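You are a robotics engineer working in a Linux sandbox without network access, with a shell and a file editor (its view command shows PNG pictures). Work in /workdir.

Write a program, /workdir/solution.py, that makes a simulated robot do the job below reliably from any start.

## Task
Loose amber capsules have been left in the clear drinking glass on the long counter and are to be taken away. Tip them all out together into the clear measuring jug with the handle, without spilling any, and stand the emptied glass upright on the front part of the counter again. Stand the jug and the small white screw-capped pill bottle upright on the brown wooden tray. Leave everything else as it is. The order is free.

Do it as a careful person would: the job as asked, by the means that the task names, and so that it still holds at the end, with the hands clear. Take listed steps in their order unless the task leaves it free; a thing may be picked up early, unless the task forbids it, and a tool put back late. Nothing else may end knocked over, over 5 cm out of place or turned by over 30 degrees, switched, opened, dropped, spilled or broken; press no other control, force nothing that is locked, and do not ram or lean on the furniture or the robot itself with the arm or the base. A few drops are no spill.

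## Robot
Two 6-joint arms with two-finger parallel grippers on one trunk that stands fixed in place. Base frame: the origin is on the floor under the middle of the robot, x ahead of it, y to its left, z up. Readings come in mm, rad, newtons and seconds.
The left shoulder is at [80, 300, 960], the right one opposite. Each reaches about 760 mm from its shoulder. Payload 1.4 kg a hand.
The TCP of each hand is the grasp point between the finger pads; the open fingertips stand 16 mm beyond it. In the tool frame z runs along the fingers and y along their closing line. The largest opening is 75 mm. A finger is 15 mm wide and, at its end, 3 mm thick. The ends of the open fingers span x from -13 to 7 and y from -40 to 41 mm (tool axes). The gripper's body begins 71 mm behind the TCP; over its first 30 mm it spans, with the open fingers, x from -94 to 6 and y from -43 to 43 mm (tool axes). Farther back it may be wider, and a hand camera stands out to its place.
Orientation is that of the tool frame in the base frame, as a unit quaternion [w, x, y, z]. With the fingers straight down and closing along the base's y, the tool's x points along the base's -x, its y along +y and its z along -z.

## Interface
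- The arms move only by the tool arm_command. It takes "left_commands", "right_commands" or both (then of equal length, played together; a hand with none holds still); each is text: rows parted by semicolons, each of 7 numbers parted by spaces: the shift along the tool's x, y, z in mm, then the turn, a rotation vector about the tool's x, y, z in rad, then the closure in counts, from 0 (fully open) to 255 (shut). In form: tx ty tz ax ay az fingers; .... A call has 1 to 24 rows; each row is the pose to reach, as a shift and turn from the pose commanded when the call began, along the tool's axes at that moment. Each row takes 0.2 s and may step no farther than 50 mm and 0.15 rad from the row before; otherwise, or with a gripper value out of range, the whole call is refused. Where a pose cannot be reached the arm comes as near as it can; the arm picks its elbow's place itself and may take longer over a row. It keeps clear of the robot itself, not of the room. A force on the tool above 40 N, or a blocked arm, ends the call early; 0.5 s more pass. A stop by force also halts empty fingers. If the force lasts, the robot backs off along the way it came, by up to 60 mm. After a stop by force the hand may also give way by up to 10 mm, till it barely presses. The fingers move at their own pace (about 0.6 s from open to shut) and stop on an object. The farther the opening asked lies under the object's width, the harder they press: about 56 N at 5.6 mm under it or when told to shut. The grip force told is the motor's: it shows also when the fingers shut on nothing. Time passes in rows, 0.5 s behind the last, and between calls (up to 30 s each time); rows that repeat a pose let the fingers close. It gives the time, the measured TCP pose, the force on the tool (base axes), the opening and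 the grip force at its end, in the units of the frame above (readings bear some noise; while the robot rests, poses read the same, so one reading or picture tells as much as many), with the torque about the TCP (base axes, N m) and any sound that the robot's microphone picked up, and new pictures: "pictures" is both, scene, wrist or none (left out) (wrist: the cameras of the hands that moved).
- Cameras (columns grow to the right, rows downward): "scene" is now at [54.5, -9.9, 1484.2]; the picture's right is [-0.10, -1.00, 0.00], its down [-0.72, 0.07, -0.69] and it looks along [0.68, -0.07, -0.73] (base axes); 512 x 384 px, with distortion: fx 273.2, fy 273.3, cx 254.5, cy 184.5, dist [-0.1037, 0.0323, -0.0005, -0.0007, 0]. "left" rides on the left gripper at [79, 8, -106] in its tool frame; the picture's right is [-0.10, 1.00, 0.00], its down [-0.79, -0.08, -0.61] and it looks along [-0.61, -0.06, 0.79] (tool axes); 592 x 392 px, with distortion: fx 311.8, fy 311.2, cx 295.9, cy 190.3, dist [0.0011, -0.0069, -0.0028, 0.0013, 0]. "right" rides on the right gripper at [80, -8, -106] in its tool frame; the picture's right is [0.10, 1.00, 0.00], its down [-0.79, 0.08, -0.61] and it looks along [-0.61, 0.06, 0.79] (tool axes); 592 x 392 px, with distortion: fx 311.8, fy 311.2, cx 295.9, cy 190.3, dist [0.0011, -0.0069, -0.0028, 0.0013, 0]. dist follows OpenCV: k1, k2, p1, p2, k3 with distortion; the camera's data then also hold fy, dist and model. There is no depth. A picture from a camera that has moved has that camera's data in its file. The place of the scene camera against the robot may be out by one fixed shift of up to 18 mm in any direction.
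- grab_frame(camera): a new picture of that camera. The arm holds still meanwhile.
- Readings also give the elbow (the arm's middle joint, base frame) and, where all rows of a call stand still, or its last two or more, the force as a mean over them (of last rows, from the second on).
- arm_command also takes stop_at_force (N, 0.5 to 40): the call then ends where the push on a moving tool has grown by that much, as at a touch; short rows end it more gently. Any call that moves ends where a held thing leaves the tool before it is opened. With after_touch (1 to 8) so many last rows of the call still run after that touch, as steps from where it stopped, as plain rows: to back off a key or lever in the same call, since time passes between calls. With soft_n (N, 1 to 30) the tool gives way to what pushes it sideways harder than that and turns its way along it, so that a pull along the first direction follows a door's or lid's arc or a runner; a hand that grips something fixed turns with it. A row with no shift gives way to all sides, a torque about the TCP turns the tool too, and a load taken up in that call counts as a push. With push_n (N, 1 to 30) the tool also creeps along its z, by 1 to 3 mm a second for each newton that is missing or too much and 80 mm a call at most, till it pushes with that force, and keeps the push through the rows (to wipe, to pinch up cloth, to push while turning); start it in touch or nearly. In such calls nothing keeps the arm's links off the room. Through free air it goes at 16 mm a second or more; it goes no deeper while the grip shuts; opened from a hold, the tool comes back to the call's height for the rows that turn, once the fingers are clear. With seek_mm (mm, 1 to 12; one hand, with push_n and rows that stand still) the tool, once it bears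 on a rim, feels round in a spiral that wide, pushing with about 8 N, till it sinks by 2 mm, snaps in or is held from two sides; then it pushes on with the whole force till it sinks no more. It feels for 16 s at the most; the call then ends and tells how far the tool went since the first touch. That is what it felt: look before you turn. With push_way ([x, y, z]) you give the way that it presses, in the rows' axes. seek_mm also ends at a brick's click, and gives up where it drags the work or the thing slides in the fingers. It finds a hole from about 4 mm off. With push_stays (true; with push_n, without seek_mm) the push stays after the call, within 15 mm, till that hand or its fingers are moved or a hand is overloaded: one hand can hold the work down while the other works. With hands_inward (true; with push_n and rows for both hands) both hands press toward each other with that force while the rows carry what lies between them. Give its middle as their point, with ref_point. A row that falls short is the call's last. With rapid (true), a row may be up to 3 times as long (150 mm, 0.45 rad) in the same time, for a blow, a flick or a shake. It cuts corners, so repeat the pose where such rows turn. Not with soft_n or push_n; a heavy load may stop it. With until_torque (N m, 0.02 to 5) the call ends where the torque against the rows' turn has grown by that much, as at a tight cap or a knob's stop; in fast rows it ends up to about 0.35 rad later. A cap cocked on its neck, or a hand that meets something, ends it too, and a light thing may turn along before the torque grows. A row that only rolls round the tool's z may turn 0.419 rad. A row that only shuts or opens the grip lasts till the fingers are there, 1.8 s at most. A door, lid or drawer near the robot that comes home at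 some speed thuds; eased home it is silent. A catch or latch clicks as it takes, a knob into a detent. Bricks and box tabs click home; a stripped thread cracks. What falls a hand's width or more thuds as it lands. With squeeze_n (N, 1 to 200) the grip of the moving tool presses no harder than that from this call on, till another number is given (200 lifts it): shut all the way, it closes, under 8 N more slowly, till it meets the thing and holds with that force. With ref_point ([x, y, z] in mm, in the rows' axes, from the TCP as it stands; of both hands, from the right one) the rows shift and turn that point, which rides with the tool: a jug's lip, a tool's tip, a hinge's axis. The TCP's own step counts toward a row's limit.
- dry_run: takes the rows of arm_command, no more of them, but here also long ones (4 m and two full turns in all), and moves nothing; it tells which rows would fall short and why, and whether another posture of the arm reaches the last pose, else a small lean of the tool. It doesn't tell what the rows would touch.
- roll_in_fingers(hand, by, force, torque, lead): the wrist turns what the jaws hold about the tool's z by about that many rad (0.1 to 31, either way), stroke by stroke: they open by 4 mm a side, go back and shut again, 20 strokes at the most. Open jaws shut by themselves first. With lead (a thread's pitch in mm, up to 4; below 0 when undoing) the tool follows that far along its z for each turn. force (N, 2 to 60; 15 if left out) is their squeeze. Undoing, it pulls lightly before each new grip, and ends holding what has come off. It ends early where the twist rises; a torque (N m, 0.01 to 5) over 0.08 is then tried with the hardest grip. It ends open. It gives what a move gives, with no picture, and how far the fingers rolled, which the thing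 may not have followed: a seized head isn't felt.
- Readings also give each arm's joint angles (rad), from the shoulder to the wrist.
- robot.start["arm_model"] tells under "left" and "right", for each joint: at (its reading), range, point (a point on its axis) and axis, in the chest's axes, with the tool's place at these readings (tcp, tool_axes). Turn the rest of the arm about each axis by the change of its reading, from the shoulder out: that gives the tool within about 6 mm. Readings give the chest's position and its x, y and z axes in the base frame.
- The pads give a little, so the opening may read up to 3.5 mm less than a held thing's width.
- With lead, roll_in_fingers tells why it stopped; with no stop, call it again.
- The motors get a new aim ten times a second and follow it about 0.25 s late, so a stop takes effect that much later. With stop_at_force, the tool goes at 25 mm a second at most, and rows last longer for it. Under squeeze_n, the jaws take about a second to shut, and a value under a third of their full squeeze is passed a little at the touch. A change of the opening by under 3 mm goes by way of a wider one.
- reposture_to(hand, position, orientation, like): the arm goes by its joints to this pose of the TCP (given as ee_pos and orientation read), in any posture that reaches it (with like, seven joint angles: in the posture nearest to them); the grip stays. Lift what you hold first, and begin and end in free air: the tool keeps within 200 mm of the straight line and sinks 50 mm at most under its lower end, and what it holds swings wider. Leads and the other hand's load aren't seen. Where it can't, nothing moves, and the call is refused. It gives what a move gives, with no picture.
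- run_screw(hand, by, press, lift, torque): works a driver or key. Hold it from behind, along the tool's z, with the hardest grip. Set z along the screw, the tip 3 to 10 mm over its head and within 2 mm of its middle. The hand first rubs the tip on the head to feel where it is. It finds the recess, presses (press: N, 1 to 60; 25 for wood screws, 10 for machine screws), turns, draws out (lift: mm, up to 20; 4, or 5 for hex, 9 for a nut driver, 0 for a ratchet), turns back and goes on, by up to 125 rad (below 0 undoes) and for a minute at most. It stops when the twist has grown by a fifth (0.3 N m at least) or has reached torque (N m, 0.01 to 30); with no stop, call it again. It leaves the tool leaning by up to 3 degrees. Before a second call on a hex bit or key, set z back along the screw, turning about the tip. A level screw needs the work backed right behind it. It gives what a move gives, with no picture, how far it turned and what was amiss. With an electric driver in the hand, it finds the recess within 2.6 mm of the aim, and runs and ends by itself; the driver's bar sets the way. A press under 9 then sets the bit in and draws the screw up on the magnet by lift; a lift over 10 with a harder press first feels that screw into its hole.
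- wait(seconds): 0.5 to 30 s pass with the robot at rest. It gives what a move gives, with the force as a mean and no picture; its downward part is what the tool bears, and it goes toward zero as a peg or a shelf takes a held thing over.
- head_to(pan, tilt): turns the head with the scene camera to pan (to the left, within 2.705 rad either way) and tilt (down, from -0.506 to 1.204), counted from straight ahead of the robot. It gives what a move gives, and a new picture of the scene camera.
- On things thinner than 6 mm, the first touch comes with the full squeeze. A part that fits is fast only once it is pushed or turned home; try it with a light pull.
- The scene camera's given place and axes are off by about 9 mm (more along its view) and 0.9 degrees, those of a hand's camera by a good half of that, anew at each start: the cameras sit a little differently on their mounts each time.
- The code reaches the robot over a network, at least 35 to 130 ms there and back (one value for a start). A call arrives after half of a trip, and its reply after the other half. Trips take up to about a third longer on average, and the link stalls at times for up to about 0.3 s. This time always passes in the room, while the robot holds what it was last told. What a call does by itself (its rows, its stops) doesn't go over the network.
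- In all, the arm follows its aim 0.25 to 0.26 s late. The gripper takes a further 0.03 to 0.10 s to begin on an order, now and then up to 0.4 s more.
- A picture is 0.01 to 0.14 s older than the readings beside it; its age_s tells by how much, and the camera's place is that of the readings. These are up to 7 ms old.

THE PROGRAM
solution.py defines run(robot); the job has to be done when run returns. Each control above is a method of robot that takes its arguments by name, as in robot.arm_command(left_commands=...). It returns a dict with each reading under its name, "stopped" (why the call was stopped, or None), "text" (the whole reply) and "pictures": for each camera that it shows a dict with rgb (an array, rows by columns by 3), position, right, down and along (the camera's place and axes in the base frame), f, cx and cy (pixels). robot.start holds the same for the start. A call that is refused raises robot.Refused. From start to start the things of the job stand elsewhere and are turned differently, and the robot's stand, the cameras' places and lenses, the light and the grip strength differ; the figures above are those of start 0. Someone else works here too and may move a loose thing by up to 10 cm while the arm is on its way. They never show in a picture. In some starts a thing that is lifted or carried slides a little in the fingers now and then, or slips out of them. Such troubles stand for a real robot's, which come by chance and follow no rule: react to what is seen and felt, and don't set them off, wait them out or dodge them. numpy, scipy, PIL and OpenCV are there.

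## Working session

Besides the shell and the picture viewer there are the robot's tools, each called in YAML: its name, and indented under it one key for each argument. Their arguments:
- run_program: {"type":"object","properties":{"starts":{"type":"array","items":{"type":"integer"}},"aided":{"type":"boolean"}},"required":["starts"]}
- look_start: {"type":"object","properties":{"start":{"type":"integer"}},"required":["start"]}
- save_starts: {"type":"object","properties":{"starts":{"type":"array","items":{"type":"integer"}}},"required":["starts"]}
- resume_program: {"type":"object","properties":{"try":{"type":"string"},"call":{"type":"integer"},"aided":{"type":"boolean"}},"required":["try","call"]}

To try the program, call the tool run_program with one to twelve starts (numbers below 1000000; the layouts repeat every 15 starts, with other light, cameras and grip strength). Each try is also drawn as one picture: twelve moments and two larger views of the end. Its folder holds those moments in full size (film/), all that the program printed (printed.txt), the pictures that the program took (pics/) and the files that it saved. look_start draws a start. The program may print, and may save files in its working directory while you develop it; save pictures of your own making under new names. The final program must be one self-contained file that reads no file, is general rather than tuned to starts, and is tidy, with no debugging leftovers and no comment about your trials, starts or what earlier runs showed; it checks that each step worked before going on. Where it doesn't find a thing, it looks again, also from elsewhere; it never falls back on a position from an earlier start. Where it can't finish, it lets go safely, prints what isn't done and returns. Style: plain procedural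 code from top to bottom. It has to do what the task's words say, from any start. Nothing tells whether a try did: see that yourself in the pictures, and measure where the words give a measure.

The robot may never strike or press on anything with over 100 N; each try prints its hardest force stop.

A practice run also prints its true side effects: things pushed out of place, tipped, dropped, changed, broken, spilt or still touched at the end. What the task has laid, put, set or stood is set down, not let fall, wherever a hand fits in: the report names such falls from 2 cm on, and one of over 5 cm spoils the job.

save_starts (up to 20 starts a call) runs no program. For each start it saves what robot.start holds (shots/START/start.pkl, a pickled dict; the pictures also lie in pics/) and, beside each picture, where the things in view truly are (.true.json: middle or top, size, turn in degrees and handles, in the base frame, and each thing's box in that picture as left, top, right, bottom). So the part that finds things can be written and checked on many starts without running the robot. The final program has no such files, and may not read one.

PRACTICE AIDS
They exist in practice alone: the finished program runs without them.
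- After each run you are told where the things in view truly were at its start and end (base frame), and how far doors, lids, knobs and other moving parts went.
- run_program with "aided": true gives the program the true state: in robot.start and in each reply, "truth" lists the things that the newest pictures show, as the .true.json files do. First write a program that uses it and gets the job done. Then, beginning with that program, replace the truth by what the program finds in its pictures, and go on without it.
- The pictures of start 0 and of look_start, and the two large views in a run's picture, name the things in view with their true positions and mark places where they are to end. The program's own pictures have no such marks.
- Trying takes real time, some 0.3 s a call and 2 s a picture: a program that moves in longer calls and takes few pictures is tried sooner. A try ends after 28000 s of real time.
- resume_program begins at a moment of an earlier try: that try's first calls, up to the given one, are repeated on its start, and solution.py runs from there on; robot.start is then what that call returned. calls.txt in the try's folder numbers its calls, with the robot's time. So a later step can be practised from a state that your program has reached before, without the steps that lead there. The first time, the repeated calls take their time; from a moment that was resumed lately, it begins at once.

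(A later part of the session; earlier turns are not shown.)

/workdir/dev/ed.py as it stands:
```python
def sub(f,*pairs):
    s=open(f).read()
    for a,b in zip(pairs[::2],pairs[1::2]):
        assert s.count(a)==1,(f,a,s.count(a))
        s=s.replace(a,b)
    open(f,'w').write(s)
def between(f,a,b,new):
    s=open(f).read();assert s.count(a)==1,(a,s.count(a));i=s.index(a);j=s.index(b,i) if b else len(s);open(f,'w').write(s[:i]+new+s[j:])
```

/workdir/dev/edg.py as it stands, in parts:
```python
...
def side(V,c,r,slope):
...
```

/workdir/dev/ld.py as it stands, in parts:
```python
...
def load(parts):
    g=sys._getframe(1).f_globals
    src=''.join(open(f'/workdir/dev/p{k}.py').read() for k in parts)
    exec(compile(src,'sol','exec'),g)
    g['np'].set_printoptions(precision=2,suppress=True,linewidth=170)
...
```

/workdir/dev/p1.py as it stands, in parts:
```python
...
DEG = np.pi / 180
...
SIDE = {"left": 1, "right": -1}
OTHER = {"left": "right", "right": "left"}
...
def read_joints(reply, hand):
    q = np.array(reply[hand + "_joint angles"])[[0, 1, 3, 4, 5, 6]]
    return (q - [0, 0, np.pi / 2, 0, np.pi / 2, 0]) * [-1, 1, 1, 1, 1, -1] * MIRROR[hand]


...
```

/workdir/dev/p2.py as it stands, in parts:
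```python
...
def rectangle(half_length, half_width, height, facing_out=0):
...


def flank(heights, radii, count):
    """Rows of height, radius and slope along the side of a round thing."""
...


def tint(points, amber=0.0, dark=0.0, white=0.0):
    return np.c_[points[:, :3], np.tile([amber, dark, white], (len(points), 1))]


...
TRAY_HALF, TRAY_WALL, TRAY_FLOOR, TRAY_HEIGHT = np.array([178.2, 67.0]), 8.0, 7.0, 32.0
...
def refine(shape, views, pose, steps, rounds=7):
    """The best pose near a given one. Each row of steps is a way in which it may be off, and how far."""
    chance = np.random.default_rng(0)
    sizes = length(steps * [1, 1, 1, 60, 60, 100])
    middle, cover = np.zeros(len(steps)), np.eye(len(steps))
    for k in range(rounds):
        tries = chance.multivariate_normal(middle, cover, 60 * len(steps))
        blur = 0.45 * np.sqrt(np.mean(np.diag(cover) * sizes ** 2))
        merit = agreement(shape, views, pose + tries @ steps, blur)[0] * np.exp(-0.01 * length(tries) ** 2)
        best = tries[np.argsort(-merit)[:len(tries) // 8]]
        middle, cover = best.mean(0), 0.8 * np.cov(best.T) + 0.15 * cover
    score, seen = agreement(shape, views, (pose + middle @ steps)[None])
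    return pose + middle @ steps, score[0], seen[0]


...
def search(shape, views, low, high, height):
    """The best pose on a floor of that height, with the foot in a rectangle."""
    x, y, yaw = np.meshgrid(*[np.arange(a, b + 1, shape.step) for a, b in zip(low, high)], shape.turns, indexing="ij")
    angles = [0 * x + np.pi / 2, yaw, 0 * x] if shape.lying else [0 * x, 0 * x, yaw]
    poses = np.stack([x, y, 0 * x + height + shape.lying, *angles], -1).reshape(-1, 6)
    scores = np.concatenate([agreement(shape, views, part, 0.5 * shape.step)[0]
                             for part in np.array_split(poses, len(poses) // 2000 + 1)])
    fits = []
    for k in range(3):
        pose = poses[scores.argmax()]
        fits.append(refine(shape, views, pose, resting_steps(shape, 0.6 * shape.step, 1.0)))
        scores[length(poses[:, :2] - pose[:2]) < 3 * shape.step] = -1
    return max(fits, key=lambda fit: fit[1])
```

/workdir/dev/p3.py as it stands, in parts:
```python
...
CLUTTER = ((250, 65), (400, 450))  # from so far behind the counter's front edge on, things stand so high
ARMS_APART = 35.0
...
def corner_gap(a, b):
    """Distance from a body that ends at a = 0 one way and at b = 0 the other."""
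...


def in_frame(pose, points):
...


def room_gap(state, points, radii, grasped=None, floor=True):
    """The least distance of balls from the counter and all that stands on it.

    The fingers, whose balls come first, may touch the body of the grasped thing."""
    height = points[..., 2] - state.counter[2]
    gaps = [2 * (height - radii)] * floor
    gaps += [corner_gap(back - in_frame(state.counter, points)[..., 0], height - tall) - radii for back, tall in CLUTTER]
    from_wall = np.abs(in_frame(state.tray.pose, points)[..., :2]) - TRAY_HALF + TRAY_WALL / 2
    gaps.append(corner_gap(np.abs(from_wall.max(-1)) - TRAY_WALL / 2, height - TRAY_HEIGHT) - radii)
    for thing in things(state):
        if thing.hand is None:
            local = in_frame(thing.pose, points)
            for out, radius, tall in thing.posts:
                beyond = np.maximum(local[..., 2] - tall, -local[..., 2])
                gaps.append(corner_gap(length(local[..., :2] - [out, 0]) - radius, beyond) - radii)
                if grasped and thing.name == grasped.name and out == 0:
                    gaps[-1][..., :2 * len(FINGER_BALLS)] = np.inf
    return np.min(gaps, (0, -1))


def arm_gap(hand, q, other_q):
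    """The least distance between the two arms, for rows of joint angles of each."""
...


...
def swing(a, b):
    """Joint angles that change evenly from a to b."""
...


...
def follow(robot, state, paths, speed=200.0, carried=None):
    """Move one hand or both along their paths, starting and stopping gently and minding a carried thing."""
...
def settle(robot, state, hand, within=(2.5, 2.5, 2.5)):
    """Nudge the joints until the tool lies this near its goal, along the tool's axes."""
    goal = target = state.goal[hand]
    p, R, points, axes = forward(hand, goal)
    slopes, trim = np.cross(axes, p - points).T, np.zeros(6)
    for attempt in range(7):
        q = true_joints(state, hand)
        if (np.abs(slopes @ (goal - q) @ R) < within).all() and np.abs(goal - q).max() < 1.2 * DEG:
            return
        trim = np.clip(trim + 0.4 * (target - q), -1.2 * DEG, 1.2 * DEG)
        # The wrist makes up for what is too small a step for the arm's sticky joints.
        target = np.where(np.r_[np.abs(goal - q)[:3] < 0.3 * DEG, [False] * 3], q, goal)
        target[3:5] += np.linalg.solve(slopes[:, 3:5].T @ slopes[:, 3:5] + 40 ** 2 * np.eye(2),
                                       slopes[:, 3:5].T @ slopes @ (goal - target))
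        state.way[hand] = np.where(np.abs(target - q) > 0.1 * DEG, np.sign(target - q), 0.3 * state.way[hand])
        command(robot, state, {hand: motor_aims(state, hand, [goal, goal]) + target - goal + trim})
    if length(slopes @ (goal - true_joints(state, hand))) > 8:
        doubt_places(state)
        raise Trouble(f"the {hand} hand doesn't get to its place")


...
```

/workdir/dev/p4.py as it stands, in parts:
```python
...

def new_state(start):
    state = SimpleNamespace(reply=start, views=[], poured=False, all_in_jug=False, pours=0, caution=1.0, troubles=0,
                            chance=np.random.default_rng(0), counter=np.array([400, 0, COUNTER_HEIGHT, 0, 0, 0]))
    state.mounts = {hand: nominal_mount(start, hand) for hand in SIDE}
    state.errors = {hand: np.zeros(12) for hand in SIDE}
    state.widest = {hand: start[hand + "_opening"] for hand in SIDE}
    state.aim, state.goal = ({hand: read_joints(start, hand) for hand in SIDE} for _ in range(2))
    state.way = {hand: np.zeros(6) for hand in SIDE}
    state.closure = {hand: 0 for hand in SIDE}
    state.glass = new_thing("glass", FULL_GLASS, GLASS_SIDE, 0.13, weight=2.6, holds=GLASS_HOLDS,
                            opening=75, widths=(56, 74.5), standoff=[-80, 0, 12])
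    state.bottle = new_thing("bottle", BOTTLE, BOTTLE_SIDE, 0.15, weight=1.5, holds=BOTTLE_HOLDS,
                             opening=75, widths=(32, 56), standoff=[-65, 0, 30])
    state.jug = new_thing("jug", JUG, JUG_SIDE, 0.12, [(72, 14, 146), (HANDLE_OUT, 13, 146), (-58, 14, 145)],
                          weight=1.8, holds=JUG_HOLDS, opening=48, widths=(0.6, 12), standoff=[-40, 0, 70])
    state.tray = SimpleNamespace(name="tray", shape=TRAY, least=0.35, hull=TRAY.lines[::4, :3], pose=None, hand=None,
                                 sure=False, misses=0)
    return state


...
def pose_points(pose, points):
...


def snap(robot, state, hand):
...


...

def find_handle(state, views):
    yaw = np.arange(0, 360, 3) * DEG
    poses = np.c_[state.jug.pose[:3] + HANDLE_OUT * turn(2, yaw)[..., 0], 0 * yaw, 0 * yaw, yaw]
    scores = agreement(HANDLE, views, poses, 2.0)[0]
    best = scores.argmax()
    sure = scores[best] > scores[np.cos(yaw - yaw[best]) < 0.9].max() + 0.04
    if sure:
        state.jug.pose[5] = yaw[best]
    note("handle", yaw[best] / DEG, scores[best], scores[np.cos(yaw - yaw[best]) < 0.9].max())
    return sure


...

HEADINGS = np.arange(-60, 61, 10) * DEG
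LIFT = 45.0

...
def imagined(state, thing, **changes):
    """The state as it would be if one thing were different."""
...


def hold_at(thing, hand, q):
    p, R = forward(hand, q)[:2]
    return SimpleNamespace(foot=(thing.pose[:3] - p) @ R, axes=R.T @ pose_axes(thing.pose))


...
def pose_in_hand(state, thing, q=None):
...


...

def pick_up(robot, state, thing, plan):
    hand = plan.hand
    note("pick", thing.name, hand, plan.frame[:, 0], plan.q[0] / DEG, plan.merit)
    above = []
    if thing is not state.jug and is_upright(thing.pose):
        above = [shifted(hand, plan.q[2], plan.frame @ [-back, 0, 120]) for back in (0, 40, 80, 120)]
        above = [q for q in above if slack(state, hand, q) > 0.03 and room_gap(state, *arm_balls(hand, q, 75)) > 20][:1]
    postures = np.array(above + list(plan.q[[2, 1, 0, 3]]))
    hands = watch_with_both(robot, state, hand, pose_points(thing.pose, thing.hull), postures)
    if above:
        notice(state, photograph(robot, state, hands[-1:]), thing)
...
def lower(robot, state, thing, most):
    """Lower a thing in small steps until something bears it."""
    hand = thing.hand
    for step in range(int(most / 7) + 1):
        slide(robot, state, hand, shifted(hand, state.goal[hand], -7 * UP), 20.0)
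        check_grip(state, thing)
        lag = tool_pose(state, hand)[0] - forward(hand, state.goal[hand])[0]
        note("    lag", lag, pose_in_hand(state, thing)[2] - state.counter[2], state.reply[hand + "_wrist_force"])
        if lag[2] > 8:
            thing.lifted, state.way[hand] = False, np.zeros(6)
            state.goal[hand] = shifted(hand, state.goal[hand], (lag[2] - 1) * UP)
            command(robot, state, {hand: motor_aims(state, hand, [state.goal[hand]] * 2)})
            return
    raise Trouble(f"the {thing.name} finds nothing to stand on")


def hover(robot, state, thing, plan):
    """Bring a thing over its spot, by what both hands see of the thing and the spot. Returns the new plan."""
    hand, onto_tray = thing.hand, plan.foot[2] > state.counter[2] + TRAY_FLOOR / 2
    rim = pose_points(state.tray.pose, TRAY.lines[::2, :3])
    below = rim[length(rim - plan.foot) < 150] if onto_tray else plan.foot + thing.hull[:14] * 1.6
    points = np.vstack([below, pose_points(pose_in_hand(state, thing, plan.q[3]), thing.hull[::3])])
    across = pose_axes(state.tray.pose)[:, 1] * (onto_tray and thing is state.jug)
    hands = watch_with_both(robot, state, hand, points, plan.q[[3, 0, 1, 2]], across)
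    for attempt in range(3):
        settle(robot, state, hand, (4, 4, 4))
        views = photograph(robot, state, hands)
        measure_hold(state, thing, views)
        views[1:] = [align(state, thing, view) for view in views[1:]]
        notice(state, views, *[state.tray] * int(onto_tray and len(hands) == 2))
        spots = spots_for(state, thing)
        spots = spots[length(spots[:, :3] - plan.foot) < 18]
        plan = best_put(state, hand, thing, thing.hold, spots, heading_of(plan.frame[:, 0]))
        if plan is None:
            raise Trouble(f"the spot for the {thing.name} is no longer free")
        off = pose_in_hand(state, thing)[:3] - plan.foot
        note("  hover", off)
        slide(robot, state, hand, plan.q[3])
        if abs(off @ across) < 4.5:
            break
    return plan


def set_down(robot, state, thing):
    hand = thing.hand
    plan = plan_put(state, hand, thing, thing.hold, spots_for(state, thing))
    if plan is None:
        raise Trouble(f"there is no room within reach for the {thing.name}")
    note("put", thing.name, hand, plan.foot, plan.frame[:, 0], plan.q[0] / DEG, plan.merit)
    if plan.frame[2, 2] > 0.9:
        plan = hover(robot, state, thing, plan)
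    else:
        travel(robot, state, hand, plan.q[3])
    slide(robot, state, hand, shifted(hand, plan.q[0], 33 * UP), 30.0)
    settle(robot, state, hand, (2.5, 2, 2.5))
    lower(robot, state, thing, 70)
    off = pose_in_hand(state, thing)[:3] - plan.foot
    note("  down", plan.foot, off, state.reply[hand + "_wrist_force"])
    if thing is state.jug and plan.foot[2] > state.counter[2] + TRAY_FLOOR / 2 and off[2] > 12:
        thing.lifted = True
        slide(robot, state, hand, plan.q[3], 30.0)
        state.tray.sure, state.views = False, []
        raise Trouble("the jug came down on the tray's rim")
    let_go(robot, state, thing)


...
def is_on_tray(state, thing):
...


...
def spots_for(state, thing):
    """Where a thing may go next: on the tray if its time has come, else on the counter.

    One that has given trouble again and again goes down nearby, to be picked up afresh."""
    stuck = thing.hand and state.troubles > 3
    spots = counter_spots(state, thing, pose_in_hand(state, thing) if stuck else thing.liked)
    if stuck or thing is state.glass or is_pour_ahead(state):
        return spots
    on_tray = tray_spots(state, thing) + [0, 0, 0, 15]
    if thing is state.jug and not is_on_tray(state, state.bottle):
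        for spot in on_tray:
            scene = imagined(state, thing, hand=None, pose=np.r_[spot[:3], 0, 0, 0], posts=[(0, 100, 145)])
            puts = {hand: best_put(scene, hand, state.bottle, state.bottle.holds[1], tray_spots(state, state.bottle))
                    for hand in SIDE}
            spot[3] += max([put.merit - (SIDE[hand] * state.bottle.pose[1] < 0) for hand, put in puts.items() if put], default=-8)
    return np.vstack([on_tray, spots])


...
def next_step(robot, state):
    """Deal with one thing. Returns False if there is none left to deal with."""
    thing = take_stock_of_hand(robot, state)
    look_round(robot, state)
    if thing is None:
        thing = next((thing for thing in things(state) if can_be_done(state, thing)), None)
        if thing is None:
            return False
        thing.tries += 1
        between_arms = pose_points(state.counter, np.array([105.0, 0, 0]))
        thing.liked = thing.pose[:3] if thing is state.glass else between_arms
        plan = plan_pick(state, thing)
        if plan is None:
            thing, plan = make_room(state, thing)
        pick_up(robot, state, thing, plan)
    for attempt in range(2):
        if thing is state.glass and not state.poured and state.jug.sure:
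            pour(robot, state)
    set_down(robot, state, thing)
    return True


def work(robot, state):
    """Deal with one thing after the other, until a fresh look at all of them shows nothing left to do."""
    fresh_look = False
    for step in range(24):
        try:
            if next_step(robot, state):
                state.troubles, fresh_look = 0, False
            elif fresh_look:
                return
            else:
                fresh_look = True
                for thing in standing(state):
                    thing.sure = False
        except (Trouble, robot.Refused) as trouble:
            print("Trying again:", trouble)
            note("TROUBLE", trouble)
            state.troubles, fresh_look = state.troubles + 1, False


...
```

```bash
cd /workdir/dev; cat t41.py; python3 t41.py $(cd ../runs; ls -d 013_*) ; for s in 201 208 204 210; do echo == $s; grep -h "pick\|put\|TROUBLE\|left in\| hold \|down\|width" ../runs/013_start$s/notes.txt | cut -c1-140; done
```

```text
from ld import *
load('1234')
import re
ims=[]
for run in sys.argv[1:]:
    S,V,log=replay(globals(),run)
    notes=open(f'/workdir/runs/{run}/notes.txt').read()
    def last(name):
        m=re.findall(r'#(\d+) found %s \[([^\]]*)\]'%name,notes)[-1]
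        return int(m[0]),np.array(m[1].split(),float)
    for name,shape,span,c in (('glass',GLASS,65,45),('jug',JUG,100,60)):
        k,p=last(name);pose=np.r_[p,0,0,0]
        vs=[v for v in V if v.call<=k][-4:]
        def q(v):
            loc=(p-v.place)@v.axes;uv=project(v,p)
            return (loc[2]>50)*(20<uv[0]<570)*(20<uv[1]<370)/length(loc)
        v=max(vs,key=q)
        ims.append(label(crop(globals(),v,shape,pose,size=200,draw=False,centre=c,span=span),run[4:]))
sheet(ims,6)
== 201
#30 pick glass left [ 1.  -0.2  0. ] [-12.7  20.9  27.7 -17.6   0.   -0. ] -2.58
#40   width 70.30 58.40
#41   width 70.30 lift miss [-2.2  0.  -4.2]
#43 hold glass [-1.  -0.  -1.7] [0.9 2.6] 0.29 0.29
#43 put glass left [539.3 209.5 858.5] [ 1.  -0.2  0. ] [-10.7  17.4  32.2 -18.7  -0.    0. ] -1.04
#47 hold glass [ 1.6  0.  -1.8] [0.4 0.7] 0.32 0.33
#57   down [539.3 209.5 858.5] [ 5.1 -0.6 -4.9] [1.80 -0.30 -2.10]
#71 pick glass left [ 1.  -0.2  0. ] [-10.6  18.5  31.  -18.5  -0.    0. ] -2.70
#80   width 69.90 58.20
#81   width 68.70 lift miss [-2.1 -0.6 -4.4]
#83 hold glass [0.8 0.  0.9] [0.6 3.8] 0.28 0.34
#93 hold glass [ 0.7 -0.  -1.1] [0.4 0.7] 0.32 0.33
#104 left in glass 0.00 9.46
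#104 put glass left [539.3 209.5 858.5] [ 1.  -0.2 -0.1] [-10.7  17.6  31.5 -17.3  -0.    0. ] -5.72
#111 hold glass [3.7 0.  3.2] [0.2 1.3] 0.12 0.18
#122   down [539.3 209.5 858.5] [ 3.4 -0.4 -2.1] [1.00 0.00 -1.40]
#129 pick jug right [1.  0.2 0. ] [ 30.1  35.3 -18.7  21.6 -14.   15.4] 13.45
#138   width 7.80 57.80
#139   width 7.80 lift miss [-0.1 -0.3 -2.4]
#141 hold jug [-6.7 -2.4  0.2] [-1.2 -0.9] 0.08 0.18
#141 put jug right [ 553.1 -414.8  865.5] [ 1.  -0.2  0. ] [-21.6  19.6   3.1  15.6   6.7   0.9] 14.00
#148 hold jug [ 9.   3.3 -0.9] [ 1.2 -1.6] 0.10 0.19
#151 hold jug [-1.1  1.7  0.5] [1.1 0.4] 0.17 0.18
#160   down [ 556.2 -421.7  864.4] [ 3.6 -1.4  1.5] [0.00 -0.20 -0.50]
#168 pick bottle left [1.  0.1 0. ] [ 3.8 18.3 25.6 -5.9 -0.   0. ] -0.78
#177   width 51.20 58.30
#178   width 51.20 lift miss [-1.1 -0.1 -3.4]
#180 hold bottle [-0.  -0.  -0.2] [-0.1  2.4] 0.25 0.26
#180 put bottle left [508.6   9.6 858.5] [ 0.8 -0.5  0. ] [-32.9  28.1  10.6  -0.8  -0.    0. ] -0.08
#191 hold bottle [-0.5  0.   2.4] [-0.9 -1.4] 0.26 0.27
#202   down [508.6   9.6 858.5] [ 5.1 -3.2 -0.6] [1.80 -0.80 -1.60]
#208 pick bottle right [0.8 0.6 0. ] [34.3 30.4  6.4  1.1  0.  -0. ] 14.31
#218   width 51.50 58.10
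#219   width 51.50 lift miss [-1.2 -0.5 -3.1]
#221 hold bottle [-0.2  0.   1.5] [ 0.5 -1.1] 0.25 0.27
#221 put bottle right [ 531.5 -264.4  864.4] [1.  0.1 0. ] [ 4.3 15.6 27.2 -4.7  0.  -0. ] 15.00
#227 hold bottle [-1.7  0.   0.9] [-0.1 -1.2] 0.23 0.25
#236   down [ 531.4 -256.5  865.2] [4.8 1.2 1.1] [0.50 -0.60 -1.00]
== 208
#30 pick glass left [ 1.  -0.1  0. ] [ -5.8  18.5  30.9 -18.4   0.   -0. ] -2.58
#39   width 69.50 60.00
#40   width 69.50 lift miss [-2.   0.4 -3. ]
#42 hold glass [-0.7 -0.  -0. ] [0.3 1.6] 0.39 0.39
#50 hold glass [ 0.   0.  -0.4] [0.7 1.7] 0.36 0.37
#61 left in glass 0.00 18.95
#61 put glass left [472.6 291.4 857.5] [ 1. -0.  0.] [ -1.2   3.   50.3 -22.3   0.   -0. ] -1.20
#67 hold glass [ 2.3 -0.   5.8] [0. 1.] 0.14 0.20
#77   down [472.6 291.4 857.5] [5.2 1.  3.3] [1.30 -0.20 -3.00]
#83 pick jug right [0.4 0.9 0. ] [ 39.   32.8 -15.4  23.6  23.7 -23.8] 14.23
#91   width 7.30 60.00
#92   width 7.30 lift miss [-1.7 -1.3 -1.7]
#94 hold jug [-3.1 -2.  -3.2] [ 0.  -0.9] 0.11 0.17
#94 put jug right [ 464.5 -367.2  864.5] [ 1.  -0.2  0. ] [ 1.3 -1.9 27.2 12.7 -8.5  3.1] 14.97
#95 TROUBLE stopped in row 8 (right hand): the held thing left the tool; the commanded pose is now the measured one
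#108 pick jug right [0.6 0.8 0. ] [ 48.3  28.6 -13.   30.3   3.   -8.4] 14.71
#117   width 5.60 59.90
#118   width 4.80 lift miss [ 0.8 -0.5 -3.8]
#120 hold jug [ 5.6 -0.8 -0.6] [ 2.7 -2.3] 0.16 0.20
#120 put jug right [ 470.2 -347.2  863.8] [ 1.  -0.1  0. ] [ 3.4  6.4 12.5 31.4 -6.4  2.5] 14.95
#127 hold jug [ 4.9 -4.   3.9] [-2.1 -1.3] 0.12 0.17
#130 hold jug [ 1.9 -0.5 -0.6] [-0.4 -0.2] 0.15 0.15
#141   down [ 467.3 -351.   864.3] [ 4.2  1.3 -1.4] [-1.60 0.10 -1.40]
#148 pick bottle left [ 1.  -0.1  0. ] [ 18.3  22.4  18.9  -0.6 -19.5  16. ] 13.96
#162   width 51.00 59.50
#163   width 51.00 lift miss [ 0.7  1.5 -3.7]
#165 hold bottle [ 0.8 -0.   0.9] [0.2 1.6] 0.21 0.21
#165 put bottle left [ 497.5 -167.8  864.3] [ 0.7 -0.7  0. ] [-46.9  52.3 -31.8  17.5  -0.    0. ] 15.00
#176 hold bottle [-4.4 -0.  -0.9] [0.7 0.5] 0.14 0.23
#188   down [ 495.9 -167.7  864.3] [ 3.5 -1.4  0.9] [-2.70 3.10 -0.10]
== 204
#30 pick glass left [ 1.  -0.1  0. ] [ -5.8   7.3  44.9 -21.2   0.   -0. ] -2.51
#40   width 70.50 56.30
#41   width 70.50 lift miss [-1.4  0.2 -3.8]
#43 hold glass [-2.9  0.  -1.8] [-0.4 -4.1] 0.30 0.40
#43 put glass left [452.3 252.4 859.6] [ 1.  -0.1  0. ] [ -6.9   0.8  47.5 -12.5  -0.   -0. ] -0.34
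#48 hold glass [ 1.8  0.  -1.8] [ 0.  -0.2] 0.34 0.35
#58   down [452.3 252.4 859.6] [ 4.5 -1.1 -3.1] [0.60 -1.60 -0.80]
#65 pick glass left [ 1.  -0.1  0. ] [ -6.9   1.3  51.6 -21.8  -0.    0. ] -2.61
#75   width 70.10 56.20
#76   width 70.10 lift miss [-1.   0.2 -3.7]
#78 hold glass [-1.2 -0.   0.1] [-0.  -0.5] 0.36 0.36
#85 hold glass [ 5.5  0.  -3.3] [0.  0.2] 0.31 0.38
#96 left in glass 0.00 6.59
#96 put glass left [452.3 252.4 859.6] [ 1.  -0.1  0. ] [ -6.9  -2.8  54.3 -20.    0.   -0. ] -0.09
#102 hold glass [-4.7  0.   1.6] [0.4 1. ] 0.15 0.16
#113   down [452.3 252.4 859.6] [ 3.4  0.7 -4.6] [2.30 -1.80 -2.70]
#119 pick jug right [0.5 0.9 0. ] [ 40.6  38.8 -24.3  23.8  14.1 -15.5] 13.94
#131   width 7.50 55.90
#132   width 7.50 lift miss [-0.7 -0.5 -2.1]
#134 hold jug [-1.8 -3.   0.7] [-1.4 -0.9] 0.14 0.15
#134 put jug right [ 500.3 -386.4  866.5] [ 1.  -0.2  0. ] [-1.2  5.  21.  11.3 -7.9  1.3] 14.49
#142 hold jug [-7.3  4.2 -1.9] [2.3 2. ] 0.15 0.17
#151   down [ 503.5 -386.6  868. ] [ 3.3  0.1 -0.7] [-1.90 0.40 -1.90]
#160 pick bottle left [1.  0.2 0. ] [ 13.9  15.3  34.6 -18.9  -0.    0. ] 13.99
#171   width 51.10 55.80
#172   width 51.10 lift miss [-0.2 -0.3 -2.7]
#174 hold bottle [-1.  -0.  -2.5] [-0.1  0.6] 0.22 0.22
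#174 put bottle left [ 431.9 -222.4  868. ] [ 0.6 -0.8  0. ] [-54.6  47.6 -19.2   2.6  -0.    0. ] 14.72
#186 hold bottle [ 0.2 -0.  -2.5] [0.4 0.3] 0.25 0.27
#195   down [ 428.2 -219.6  864.2] [ 1.4 -4.1  3.8] [4.50 -5.30 -1.00]
== 210
#30 pick glass left [0.8 0.6 0. ] [-25.   26.9  12.9  13.2  49.8 -45.3] -3.91
#42   width 69.10 55.70
#43   width 69.10 lift miss [-1.   0.5 -2.1]
#45 hold glass [-1.7 -0.  -2.6] [ 1.4 -1.1] 0.23 0.34
#54 hold glass [ 6.   0.  -0.2] [-0.9 -1.2] 0.29 0.33
#65 left in glass 0.00 11.75
#65 put glass left [496. 413. 860.] [1.  0.3 0. ] [ 14.5  10.6  38.3 -16.   -0.    0. ] -1.79
#72 hold glass [ 8.  -0.   3.5] [ 0.7 -1.8] 0.06 0.13
#83   down [496. 413. 860.] [ 4.8  2.  -1.6] [0.70 0.40 -2.10]
#89 pick jug right [0.6 0.8 0. ] [ 37.4  35.6 -19.5  22.2  14.  -15.4] 14.02
#98   width 7.30 56.20
#99   width 7.30 lift miss [-0.6 -1.6 -0.3]
#101 hold jug [-3.4  3.  -6.1] [1.5 0.7] 0.12 0.15
#101 put jug right [ 510.  -332.1  867.1] [ 1.  -0.1  0. ] [ 5.8  6.9 17.2 14.2 -7.8 -0.4] 14.59
#108 hold jug [-1.9 -2.7  5.9] [-1.2  0.3] 0.17 0.19
#118   down [ 510.8 -336.5  868.4] [ 5.   0.4 -6. ] [-0.60 0.60 -1.60]
#125 pick bottle left [ 1.  -0.1  0. ] [ -6.1  -4.1  56.5 -21.4   0.   -0. ] 14.13
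#136   width 51.00 55.60
#137   width 51.00 lift miss [-0.5  0.6 -2.5]
#139 hold bottle [ 0.  -0.   0.3] [0.4 0.7] 0.19 0.19
#139 put bottle left [ 480.9 -187.3  868.4] [ 0.7 -0.8  0. ] [-49.2  48.2 -20.4   3.2   0.   -0. ] 14.87
#147 hold bottle [-1.   0.  -2.5] [0.2 0.1] 0.24 0.24
#156   down [ 480.6 -188.3  869.3] [ 2.5 -3.7  0.3] [-1.00 0.60 -1.00]
```

View /workdir/tmp/m.png

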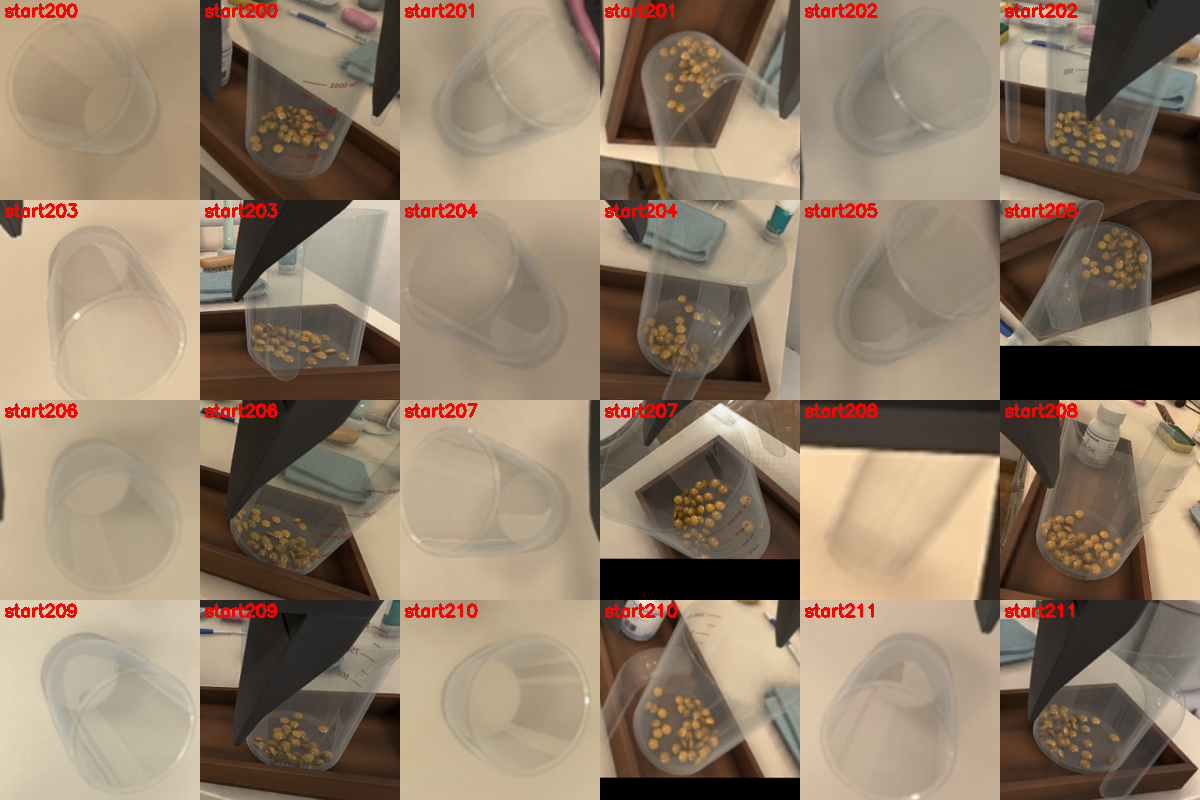

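```bash
cd /workdir/dev; cat > fin.py <<'EOF'
import ast,re,collections
src=''.join(open(f'/workdir/dev/p{k}.py').read() for k in '1234')
src=''.join(l for l in src.splitlines(True) if not re.match(r'\s*(note|keep)\(',l))
open('/workdir/solution.py','w').write(src)
T=ast.parse(src)
for i,l in enumerate(src.splitlines(),1):
    if len(l)>120: print('long',i,len(l),l.strip()[:130])
loads=collections.Counter(n.id for n in ast.walk(T) if isinstance(n,ast.Name) and isinstance(n.ctx,ast.Load))
for n in T.body:
    names=[n.name] if isinstance(n,(ast.FunctionDef,ast.ClassDef)) else [x.id for t in getattr(n,'targets',[]) for x in ast.walk(t) if isinstance(x,ast.Name)]
    for a in names:
        if not loads[a] and a!='run': print('unused global',a)
    if isinstance(n,ast.FunctionDef):
        L={x.id for x in ast.walk(n) if isinstance(x,ast.Name) and isinstance(x.ctx,ast.Load)}
        St={x.id for x in ast.walk(n) if isinstance(x,ast.Name) and isinstance(x.ctx,ast.Store)}|{a.arg for a in n.args.args}
        if St-L: print('unused in',n.name,St-L)
A=collections.Counter(n.attr for n in ast.walk(T) if isinstance(n,ast.Attribute) and isinstance(n.ctx,ast.Load))
for a in {n.attr for n in ast.walk(T) if isinstance(n,ast.Attribute) and isinstance(n.ctx,ast.Store)}|{k.arg for n in ast.walk(T) if isinstance(n,ast.Call) and getattr(n.func,'id','') in('SimpleNamespace','new_thing') for k in n.keywords}:
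    if a and not A[a]: print('attr never read',a)
print(len(src.splitlines()),'lines')
EOF
python3 fin.py; python3 -m pyflakes --version 2>&1 | head -1
```

```text
long 384 122 return np.c_[z, np.interp(z, heights, radii), np.interp(z + 0.5, heights, radii) - np.interp(z - 0.5, heights, radii)]
long 407 128 np.vstack([flank([3, 60], [26, 26], 8), flank([63, 75], [25.5, 19.5], 2), flank([81, 98], [21.3, 21.3], 4)]),
long 414 130 tints=np.vstack([tint(rectangle(*TRAY_HALF - 14, 20), dark=1), tint(rectangle(*TRAY_HALF + 22, 20), dark=-0.5)]),
long 501 123 edges += ((found[..., 0] * (dv * dv - du * du) - found[..., 1] * 2 * du * dv) / (du * du + dv * dv + 1e-6)).mean(1)
long 576 121 gaps += [corner_gap(back - in_frame(state.counter, points)[..., 0], height - tall) - radii for back, tall in CLUTTER]
long 901 128 paths = {hand: swing(state.goal[hand], q) for hand, q in goals.items() if np.abs(q - state.goal[hand]).max() > 0.01}
long 904 122 view.hand == hand and np.abs(read_joints(view.reply, hand) - goals[hand]).max() < 0.04 for view in views)]
long 951 132 best = best[arm_gap(hand, stock.q[best], np.vstack([others, state.goal[OTHER[hand]]])) > ARMS_APART + 30] if len(best) else best
long 1121 123 """The best way to stand a thing on one of the spots (x, y, z, merit), if need be from the side or leaning a little."""
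long 1123 121 for cost, offsets, leans in ((0, HEADINGS, [0]), (4, np.arange(-130, 131, 10) * DEG, np.array([-4, 0, 4, 8]) * DEG)):
long 1135 126 k, offset, roll = [a.ravel() for a in np.meshgrid(np.arange(len(spots)), np.arange(-120, 121, 15) * DEG, HEADINGS[4:9:2])]
long 1211 127 fits = [refine(thing.shape, views, pose - [0, 0, slid, 0, 0, 0], steps, 8) for slid in np.arange(0, max(farthest, 15), 10)]
long 1405 124 points = np.vstack([pose_points(jug.pose, jug.hull), pose_points(pose_in_hand(state, glass, path[0]), glass.hull[::2])])
long 1470 130 spot[3] += max([put.merit - (SIDE[hand] * state.bottle.pose[1] < 0) for hand, put in puts.items() if put], default=-8)
unused in refine {'k'}
unused in search {'k'}
unused in settle {'attempt'}
unused in new_state {'_'}
unused in lower {'step'}
unused in hover {'attempt'}
unused in next_step {'attempt'}
unused in work {'step'}
1590 lines
python3.13: No module named pyflakes
```

```bash
cd /workdir/dev; python3 -c "
import pickle
L=pickle.load(open('../tmp/lay.pkl','rb'))
for s in L if isinstance(L,dict) else range(len(L)):
    print(s,{k:v for k,v in L[s].get('counter front',{}).items() if k in('top','size')})
"; cat > e3.py <<'EOF'
from ed import *
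sub('p2.py','''    return np.c_[z, np.interp(z, heights, radii), np.interp(z + 0.5, heights, radii) - np.interp(z - 0.5, heights, radii)]
''','''    below, at, above = (np.interp(z + step, heights, radii) for step in (-0.5, 0, 0.5))
    return np.c_[z, at, above - below]
''','''                   np.vstack([flank([3, 60], [26, 26], 8), flank([63, 75], [25.5, 19.5], 2), flank([81, 98], [21.3, 21.3], 4)]),
''','''                   np.vstack([flank([3, 60], [26, 26], 8), flank([63, 75], [25.5, 19.5], 2),
                              flank([81, 98], [21.3, 21.3], 4)]),
''','''                 tints=np.vstack([tint(rectangle(*TRAY_HALF - 14, 20), dark=1), tint(rectangle(*TRAY_HALF + 22, 20), dark=-0.5)]),
''','''                 tints=np.vstack([tint(rectangle(*TRAY_HALF - 14, 20), dark=1),
                                  tint(rectangle(*TRAY_HALF + 22, 20), dark=-0.5)]),
''','''        edges += ((found[..., 0] * (dv * dv - du * du) - found[..., 1] * 2 * du * dv) / (du * du + dv * dv + 1e-6)).mean(1)
''','''        alike = found[..., 0] * (dv * dv - du * du) - found[..., 1] * 2 * du * dv
        edges += (alike / (du * du + dv * dv + 1e-6)).mean(1)
''','''    for k in range(rounds):
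''','''    for _ in range(rounds):
''','''    for k in range(3):
        pose = poses''','''    for _ in range(3):
        pose = poses''',
'''def tint(points, amber=0.0, dark=0.0, white=0.0):
''','''def tint(points, amber=0.0, dark=0.0, white=0.0):
    """Rows of point, and how much each colour there speaks for the thing."""
''')
sub('p3.py','''    height = points[..., 2] - state.counter[2]
    gaps = [2 * (height - radii)] * floor
    gaps += [corner_gap(back - in_frame(state.counter, points)[..., 0], height - tall) - radii for back, tall in CLUTTER]
''','''    depth, _, height = np.moveaxis(in_frame(state.counter, points), -1, 0)
    gaps = [2 * (height - radii)] if floor else []
    gaps += [corner_gap(back - depth, height - tall) - radii for back, tall in CLUTTER]
''','''    for attempt in range(7):
        q = true_joints''','''    for _ in range(7):
        q = true_joints''')
sub('p4.py','''            paths = {hand: swing(state.goal[hand], q) for hand, q in goals.items() if np.abs(q - state.goal[hand]).max() > 0.01}
            follow(robot, state, paths)
            views += [snap(robot, state, hand) for hand in paths if not any(
                view.hand == hand and np.abs(read_joints(view.reply, hand) - goals[hand]).max() < 0.04 for view in views)]
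''','''            paths = {hand: swing(state.goal[hand], q) for hand, q in goals.items()
                     if np.abs(q - state.goal[hand]).max() > 0.01}
            follow(robot, state, paths)
            for hand in paths:
                earlier = [read_joints(view.reply, hand) for view in views if view.hand == hand]
                if all(np.abs(q - goals[hand]).max() > 0.04 for q in earlier):
                    views.append(snap(robot, state, hand))
''','''    best = best[arm_gap(hand, stock.q[best], np.vstack([others, state.goal[OTHER[hand]]])) > ARMS_APART + 30] if len(best) else best
''','''    if not len(best):
        return False
    best = best[arm_gap(hand, stock.q[best], np.vstack([others, state.goal[OTHER[hand]]])) > ARMS_APART + 30]
''','''    """The best way to stand a thing on one of the spots (x, y, z, merit), if need be from the side or leaning a little."""
    scene = imagined(state, thing, hand=hand)
    for cost, offsets, leans in ((0, HEADINGS, [0]), (4, np.arange(-130, 131, 10) * DEG, np.array([-4, 0, 4, 8]) * DEG)):
''','''    """The best way to stand a thing on one of the spots (x, y, z, merit), if need be sideways or leaning a little."""
    scene = imagined(state, thing, hand=hand)
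    for cost, offsets, leans in ((0, HEADINGS, [0]), (4, WIDE_HEADINGS, np.array([-4, 0, 4, 8]) * DEG)):
''','''HEADINGS = np.arange(-60, 61, 10) * DEG
''','''HEADINGS, WIDE_HEADINGS = np.arange(-60, 61, 10) * DEG, np.arange(-130, 131, 10) * DEG
''','''    k, offset, roll = [a.ravel() for a in np.meshgrid(np.arange(len(spots)), np.arange(-120, 121, 15) * DEG, HEADINGS[4:9:2])]
''','''    rolls = np.array([-20, 0, 20]) * DEG
    k, offset, roll = [a.ravel() for a in np.meshgrid(np.arange(len(spots)), WIDE_HEADINGS, rolls)]
''','''    fits = [refine(thing.shape, views, pose - [0, 0, slid, 0, 0, 0], steps, 8) for slid in np.arange(0, max(farthest, 15), 10)]
''','''    fits = [refine(thing.shape, views, pose - [0, 0, slid, 0, 0, 0], steps, 8)
            for slid in np.arange(0, max(farthest, 15), 10)]
''','''    points = np.vstack([pose_points(jug.pose, jug.hull), pose_points(pose_in_hand(state, glass, path[0]), glass.hull[::2])])
''','''    points = np.vstack([pose_points(jug.pose, jug.hull),
                        pose_points(pose_in_hand(state, glass, path[0]), glass.hull[::2])])
''','''            spot[3] += max([put.merit - (SIDE[hand] * state.bottle.pose[1] < 0) for hand, put in puts.items() if put], default=-8)
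''','''            merits = [put.merit - (SIDE[hand] * state.bottle.pose[1] < 0) for hand, put in puts.items() if put]
            spot[3] += max(merits, default=-8)
''','''    if thing is state.jug and not is_on_tray(state, state.bottle):
        for spot''','''    if thing is state.jug and not is_on_tray(state, state.bottle):
        # The jug must leave room for the bottle, best within reach of the hand on the bottle's side.
        for spot''',
'for step in range(int(most / 7) + 1):','for _ in range(int(most / 7) + 1):',
'''    for attempt in range(3):
        settle''','''    for _ in range(3):
        settle''',
'''    for attempt in range(2):
        if thing is state.glass''','''    for _ in range(2):
        if thing is state.glass''','for step in range(24):','for _ in range(24):',
'''def find_handle(state, views):
''','''def find_handle(state, views):
    """Turn the jug's pose to where its handle is, if the pictures leave no doubt about it."""
''','''def pick_up(robot, state, thing, plan):
''','''def pick_up(robot, state, thing, plan):
    """Look at a thing once more from close by, grasp and lift it, and see how it sits in the fingers."""
''','''def set_down(robot, state, thing):
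''','''def set_down(robot, state, thing):
    """Carry a held thing to the best spot for it, lower it until it is borne, and let it go."""
''','''def hold_at(thing, hand, q):
''','''def hold_at(thing, hand, q):
    """How a thing will sit in the hand if it is grasped in this posture."""
''','''def new_state(start):
''','''def new_state(start):
    """All that is known of the robot and the room.

    For each arm, goal is where its joints should be, aim what its motors were told, and way how they last turned."""
''')
EOF
python3 e3.py; python3 fin.py
```

```text
0 {'top': [540.0, 90.0, 860.0], 'size': [1200.0, 240.0]}
1 {'top': [490.0, 140.0, 860.0], 'size': [1200.0, 240.0]}
2 {'top': [590.0, 90.0, 860.0], 'size': [1200.0, 240.0]}
3 {'top': [590.0, 140.0, 860.0], 'size': [1200.0, 240.0]}
4 {'top': [540.0, 90.0, 860.0], 'size': [1200.0, 240.0]}
5 {}
6 {'top': [540.0, 90.0, 860.0], 'size': [1200.0, 240.0]}
7 {}
8 {}
9 {'top': [490.0, 140.0, 860.0], 'size': [1200.0, 240.0]}
10 {'top': [590.0, 90.0, 860.0], 'size': [1200.0, 240.0]}
11 {'top': [490.0, 90.0, 860.0], 'size': [1200.0, 240.0]}
12 {'top': [540.0, 40.0, 860.0], 'size': [1200.0, 240.0]}
13 {}
14 {'top': [540.0, 140.0, 860.0], 'size': [1200.0, 240.0]}
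unused in refine {'_'}
unused in search {'_'}
unused in room_gap {'_'}
unused in settle {'_'}
unused in new_state {'_'}
unused in lower {'_'}
unused in hover {'_'}
unused in next_step {'_'}
unused in work {'_'}
1612 lines
```

```bash
cd /workdir/dev; timeout 500 python3 mock.py 3:jug:0.1,5 | cut -c1-120; python3 fin.py | tail -1; grep -n "note(\|keep(" ../solution.py
```

```text
== layout 3:jug:0.1
pick glass left [ 0.98 -0.18  0.  ] [-10.23  27.02  17.68 -13.71  -0.     0.  ] -2.665544518887053
put glass left [585. 210. 860.] [ 0.99 -0.17  0.  ] [ -9.73  25.54  19.96 -14.51  -0.     0.  ] -0.4518295371441074
pick jug right [0.82 0.57 0.  ] [ 27.57  38.27 -23.44  22.29   5.54   0.46] 13.8
Trying again: left the tool
TROUBLE left the tool
pick jug right [0.82 0.57 0.  ] [ 27.53  38.34 -23.55  22.33   5.53   0.46] 13.8
put jug right [ 583.77 -155.24  867.  ] [0.96 0.27 0.  ] [ 7.69 25.24 -4.84 16.77  6.2  -0.05] 14.0
pick bottle left [0.97 0.24 0.  ] [14.04 36.78 -3.61  4.83  0.   -0.  ] -1.1837621289606037
put bottle left [555.  50. 860.] [ 0.89 -0.45  0.  ] [-26.8   32.05   4.12   1.83   0.    -0.  ] -0.49093569488944155
pick bottle right [0.81 0.59 0.  ] [ 36.01  42.32 -13.02   8.7    0.    -0.  ] 14.307173565928851
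put bottle right [ 591.77 -307.81  867.  ] [ 1.   -0.01  0.  ] [-0.84 26.88 10.45  0.67 -0.    0.  ] 15.0
All done.
calls 173 30s
== layout 5
pick glass left [ 0.98 -0.19  0.  ] [-10.76  18.15  30.81 -17.96   0.    -0.  ] -2.589221920252311
put glass left [505. 250. 860.] [ 0.99 -0.11  0.  ] [ -6.41   9.66  41.95 -20.61   0.    -0.  ] -0.47762432936356997
pick jug right [0.81 0.59 0.  ] [ 29.31  37.07 -21.48  21.53   5.59   0.42] 14.486276649282317
put jug right [ 466.52 -344.81  867.  ] [ 0.99 -0.11  0.  ] [-17.41  -3.43  29.46  11.4    8.87  -2.1 ] 14.6862766492823
pick bottle left [0.98 0.22 0.  ] [ 12.64  19.39  28.78 -17.17  -0.     0.  ] 14.09173150395161
put bottle left [ 479.22 -199.64  867.  ] [ 0.77 -0.64  0.  ] [-52.21  51.14 -25.59   6.04  10.44  -6.36] 14.82546707480
All done.
calls 124 17s
1612 lines
```

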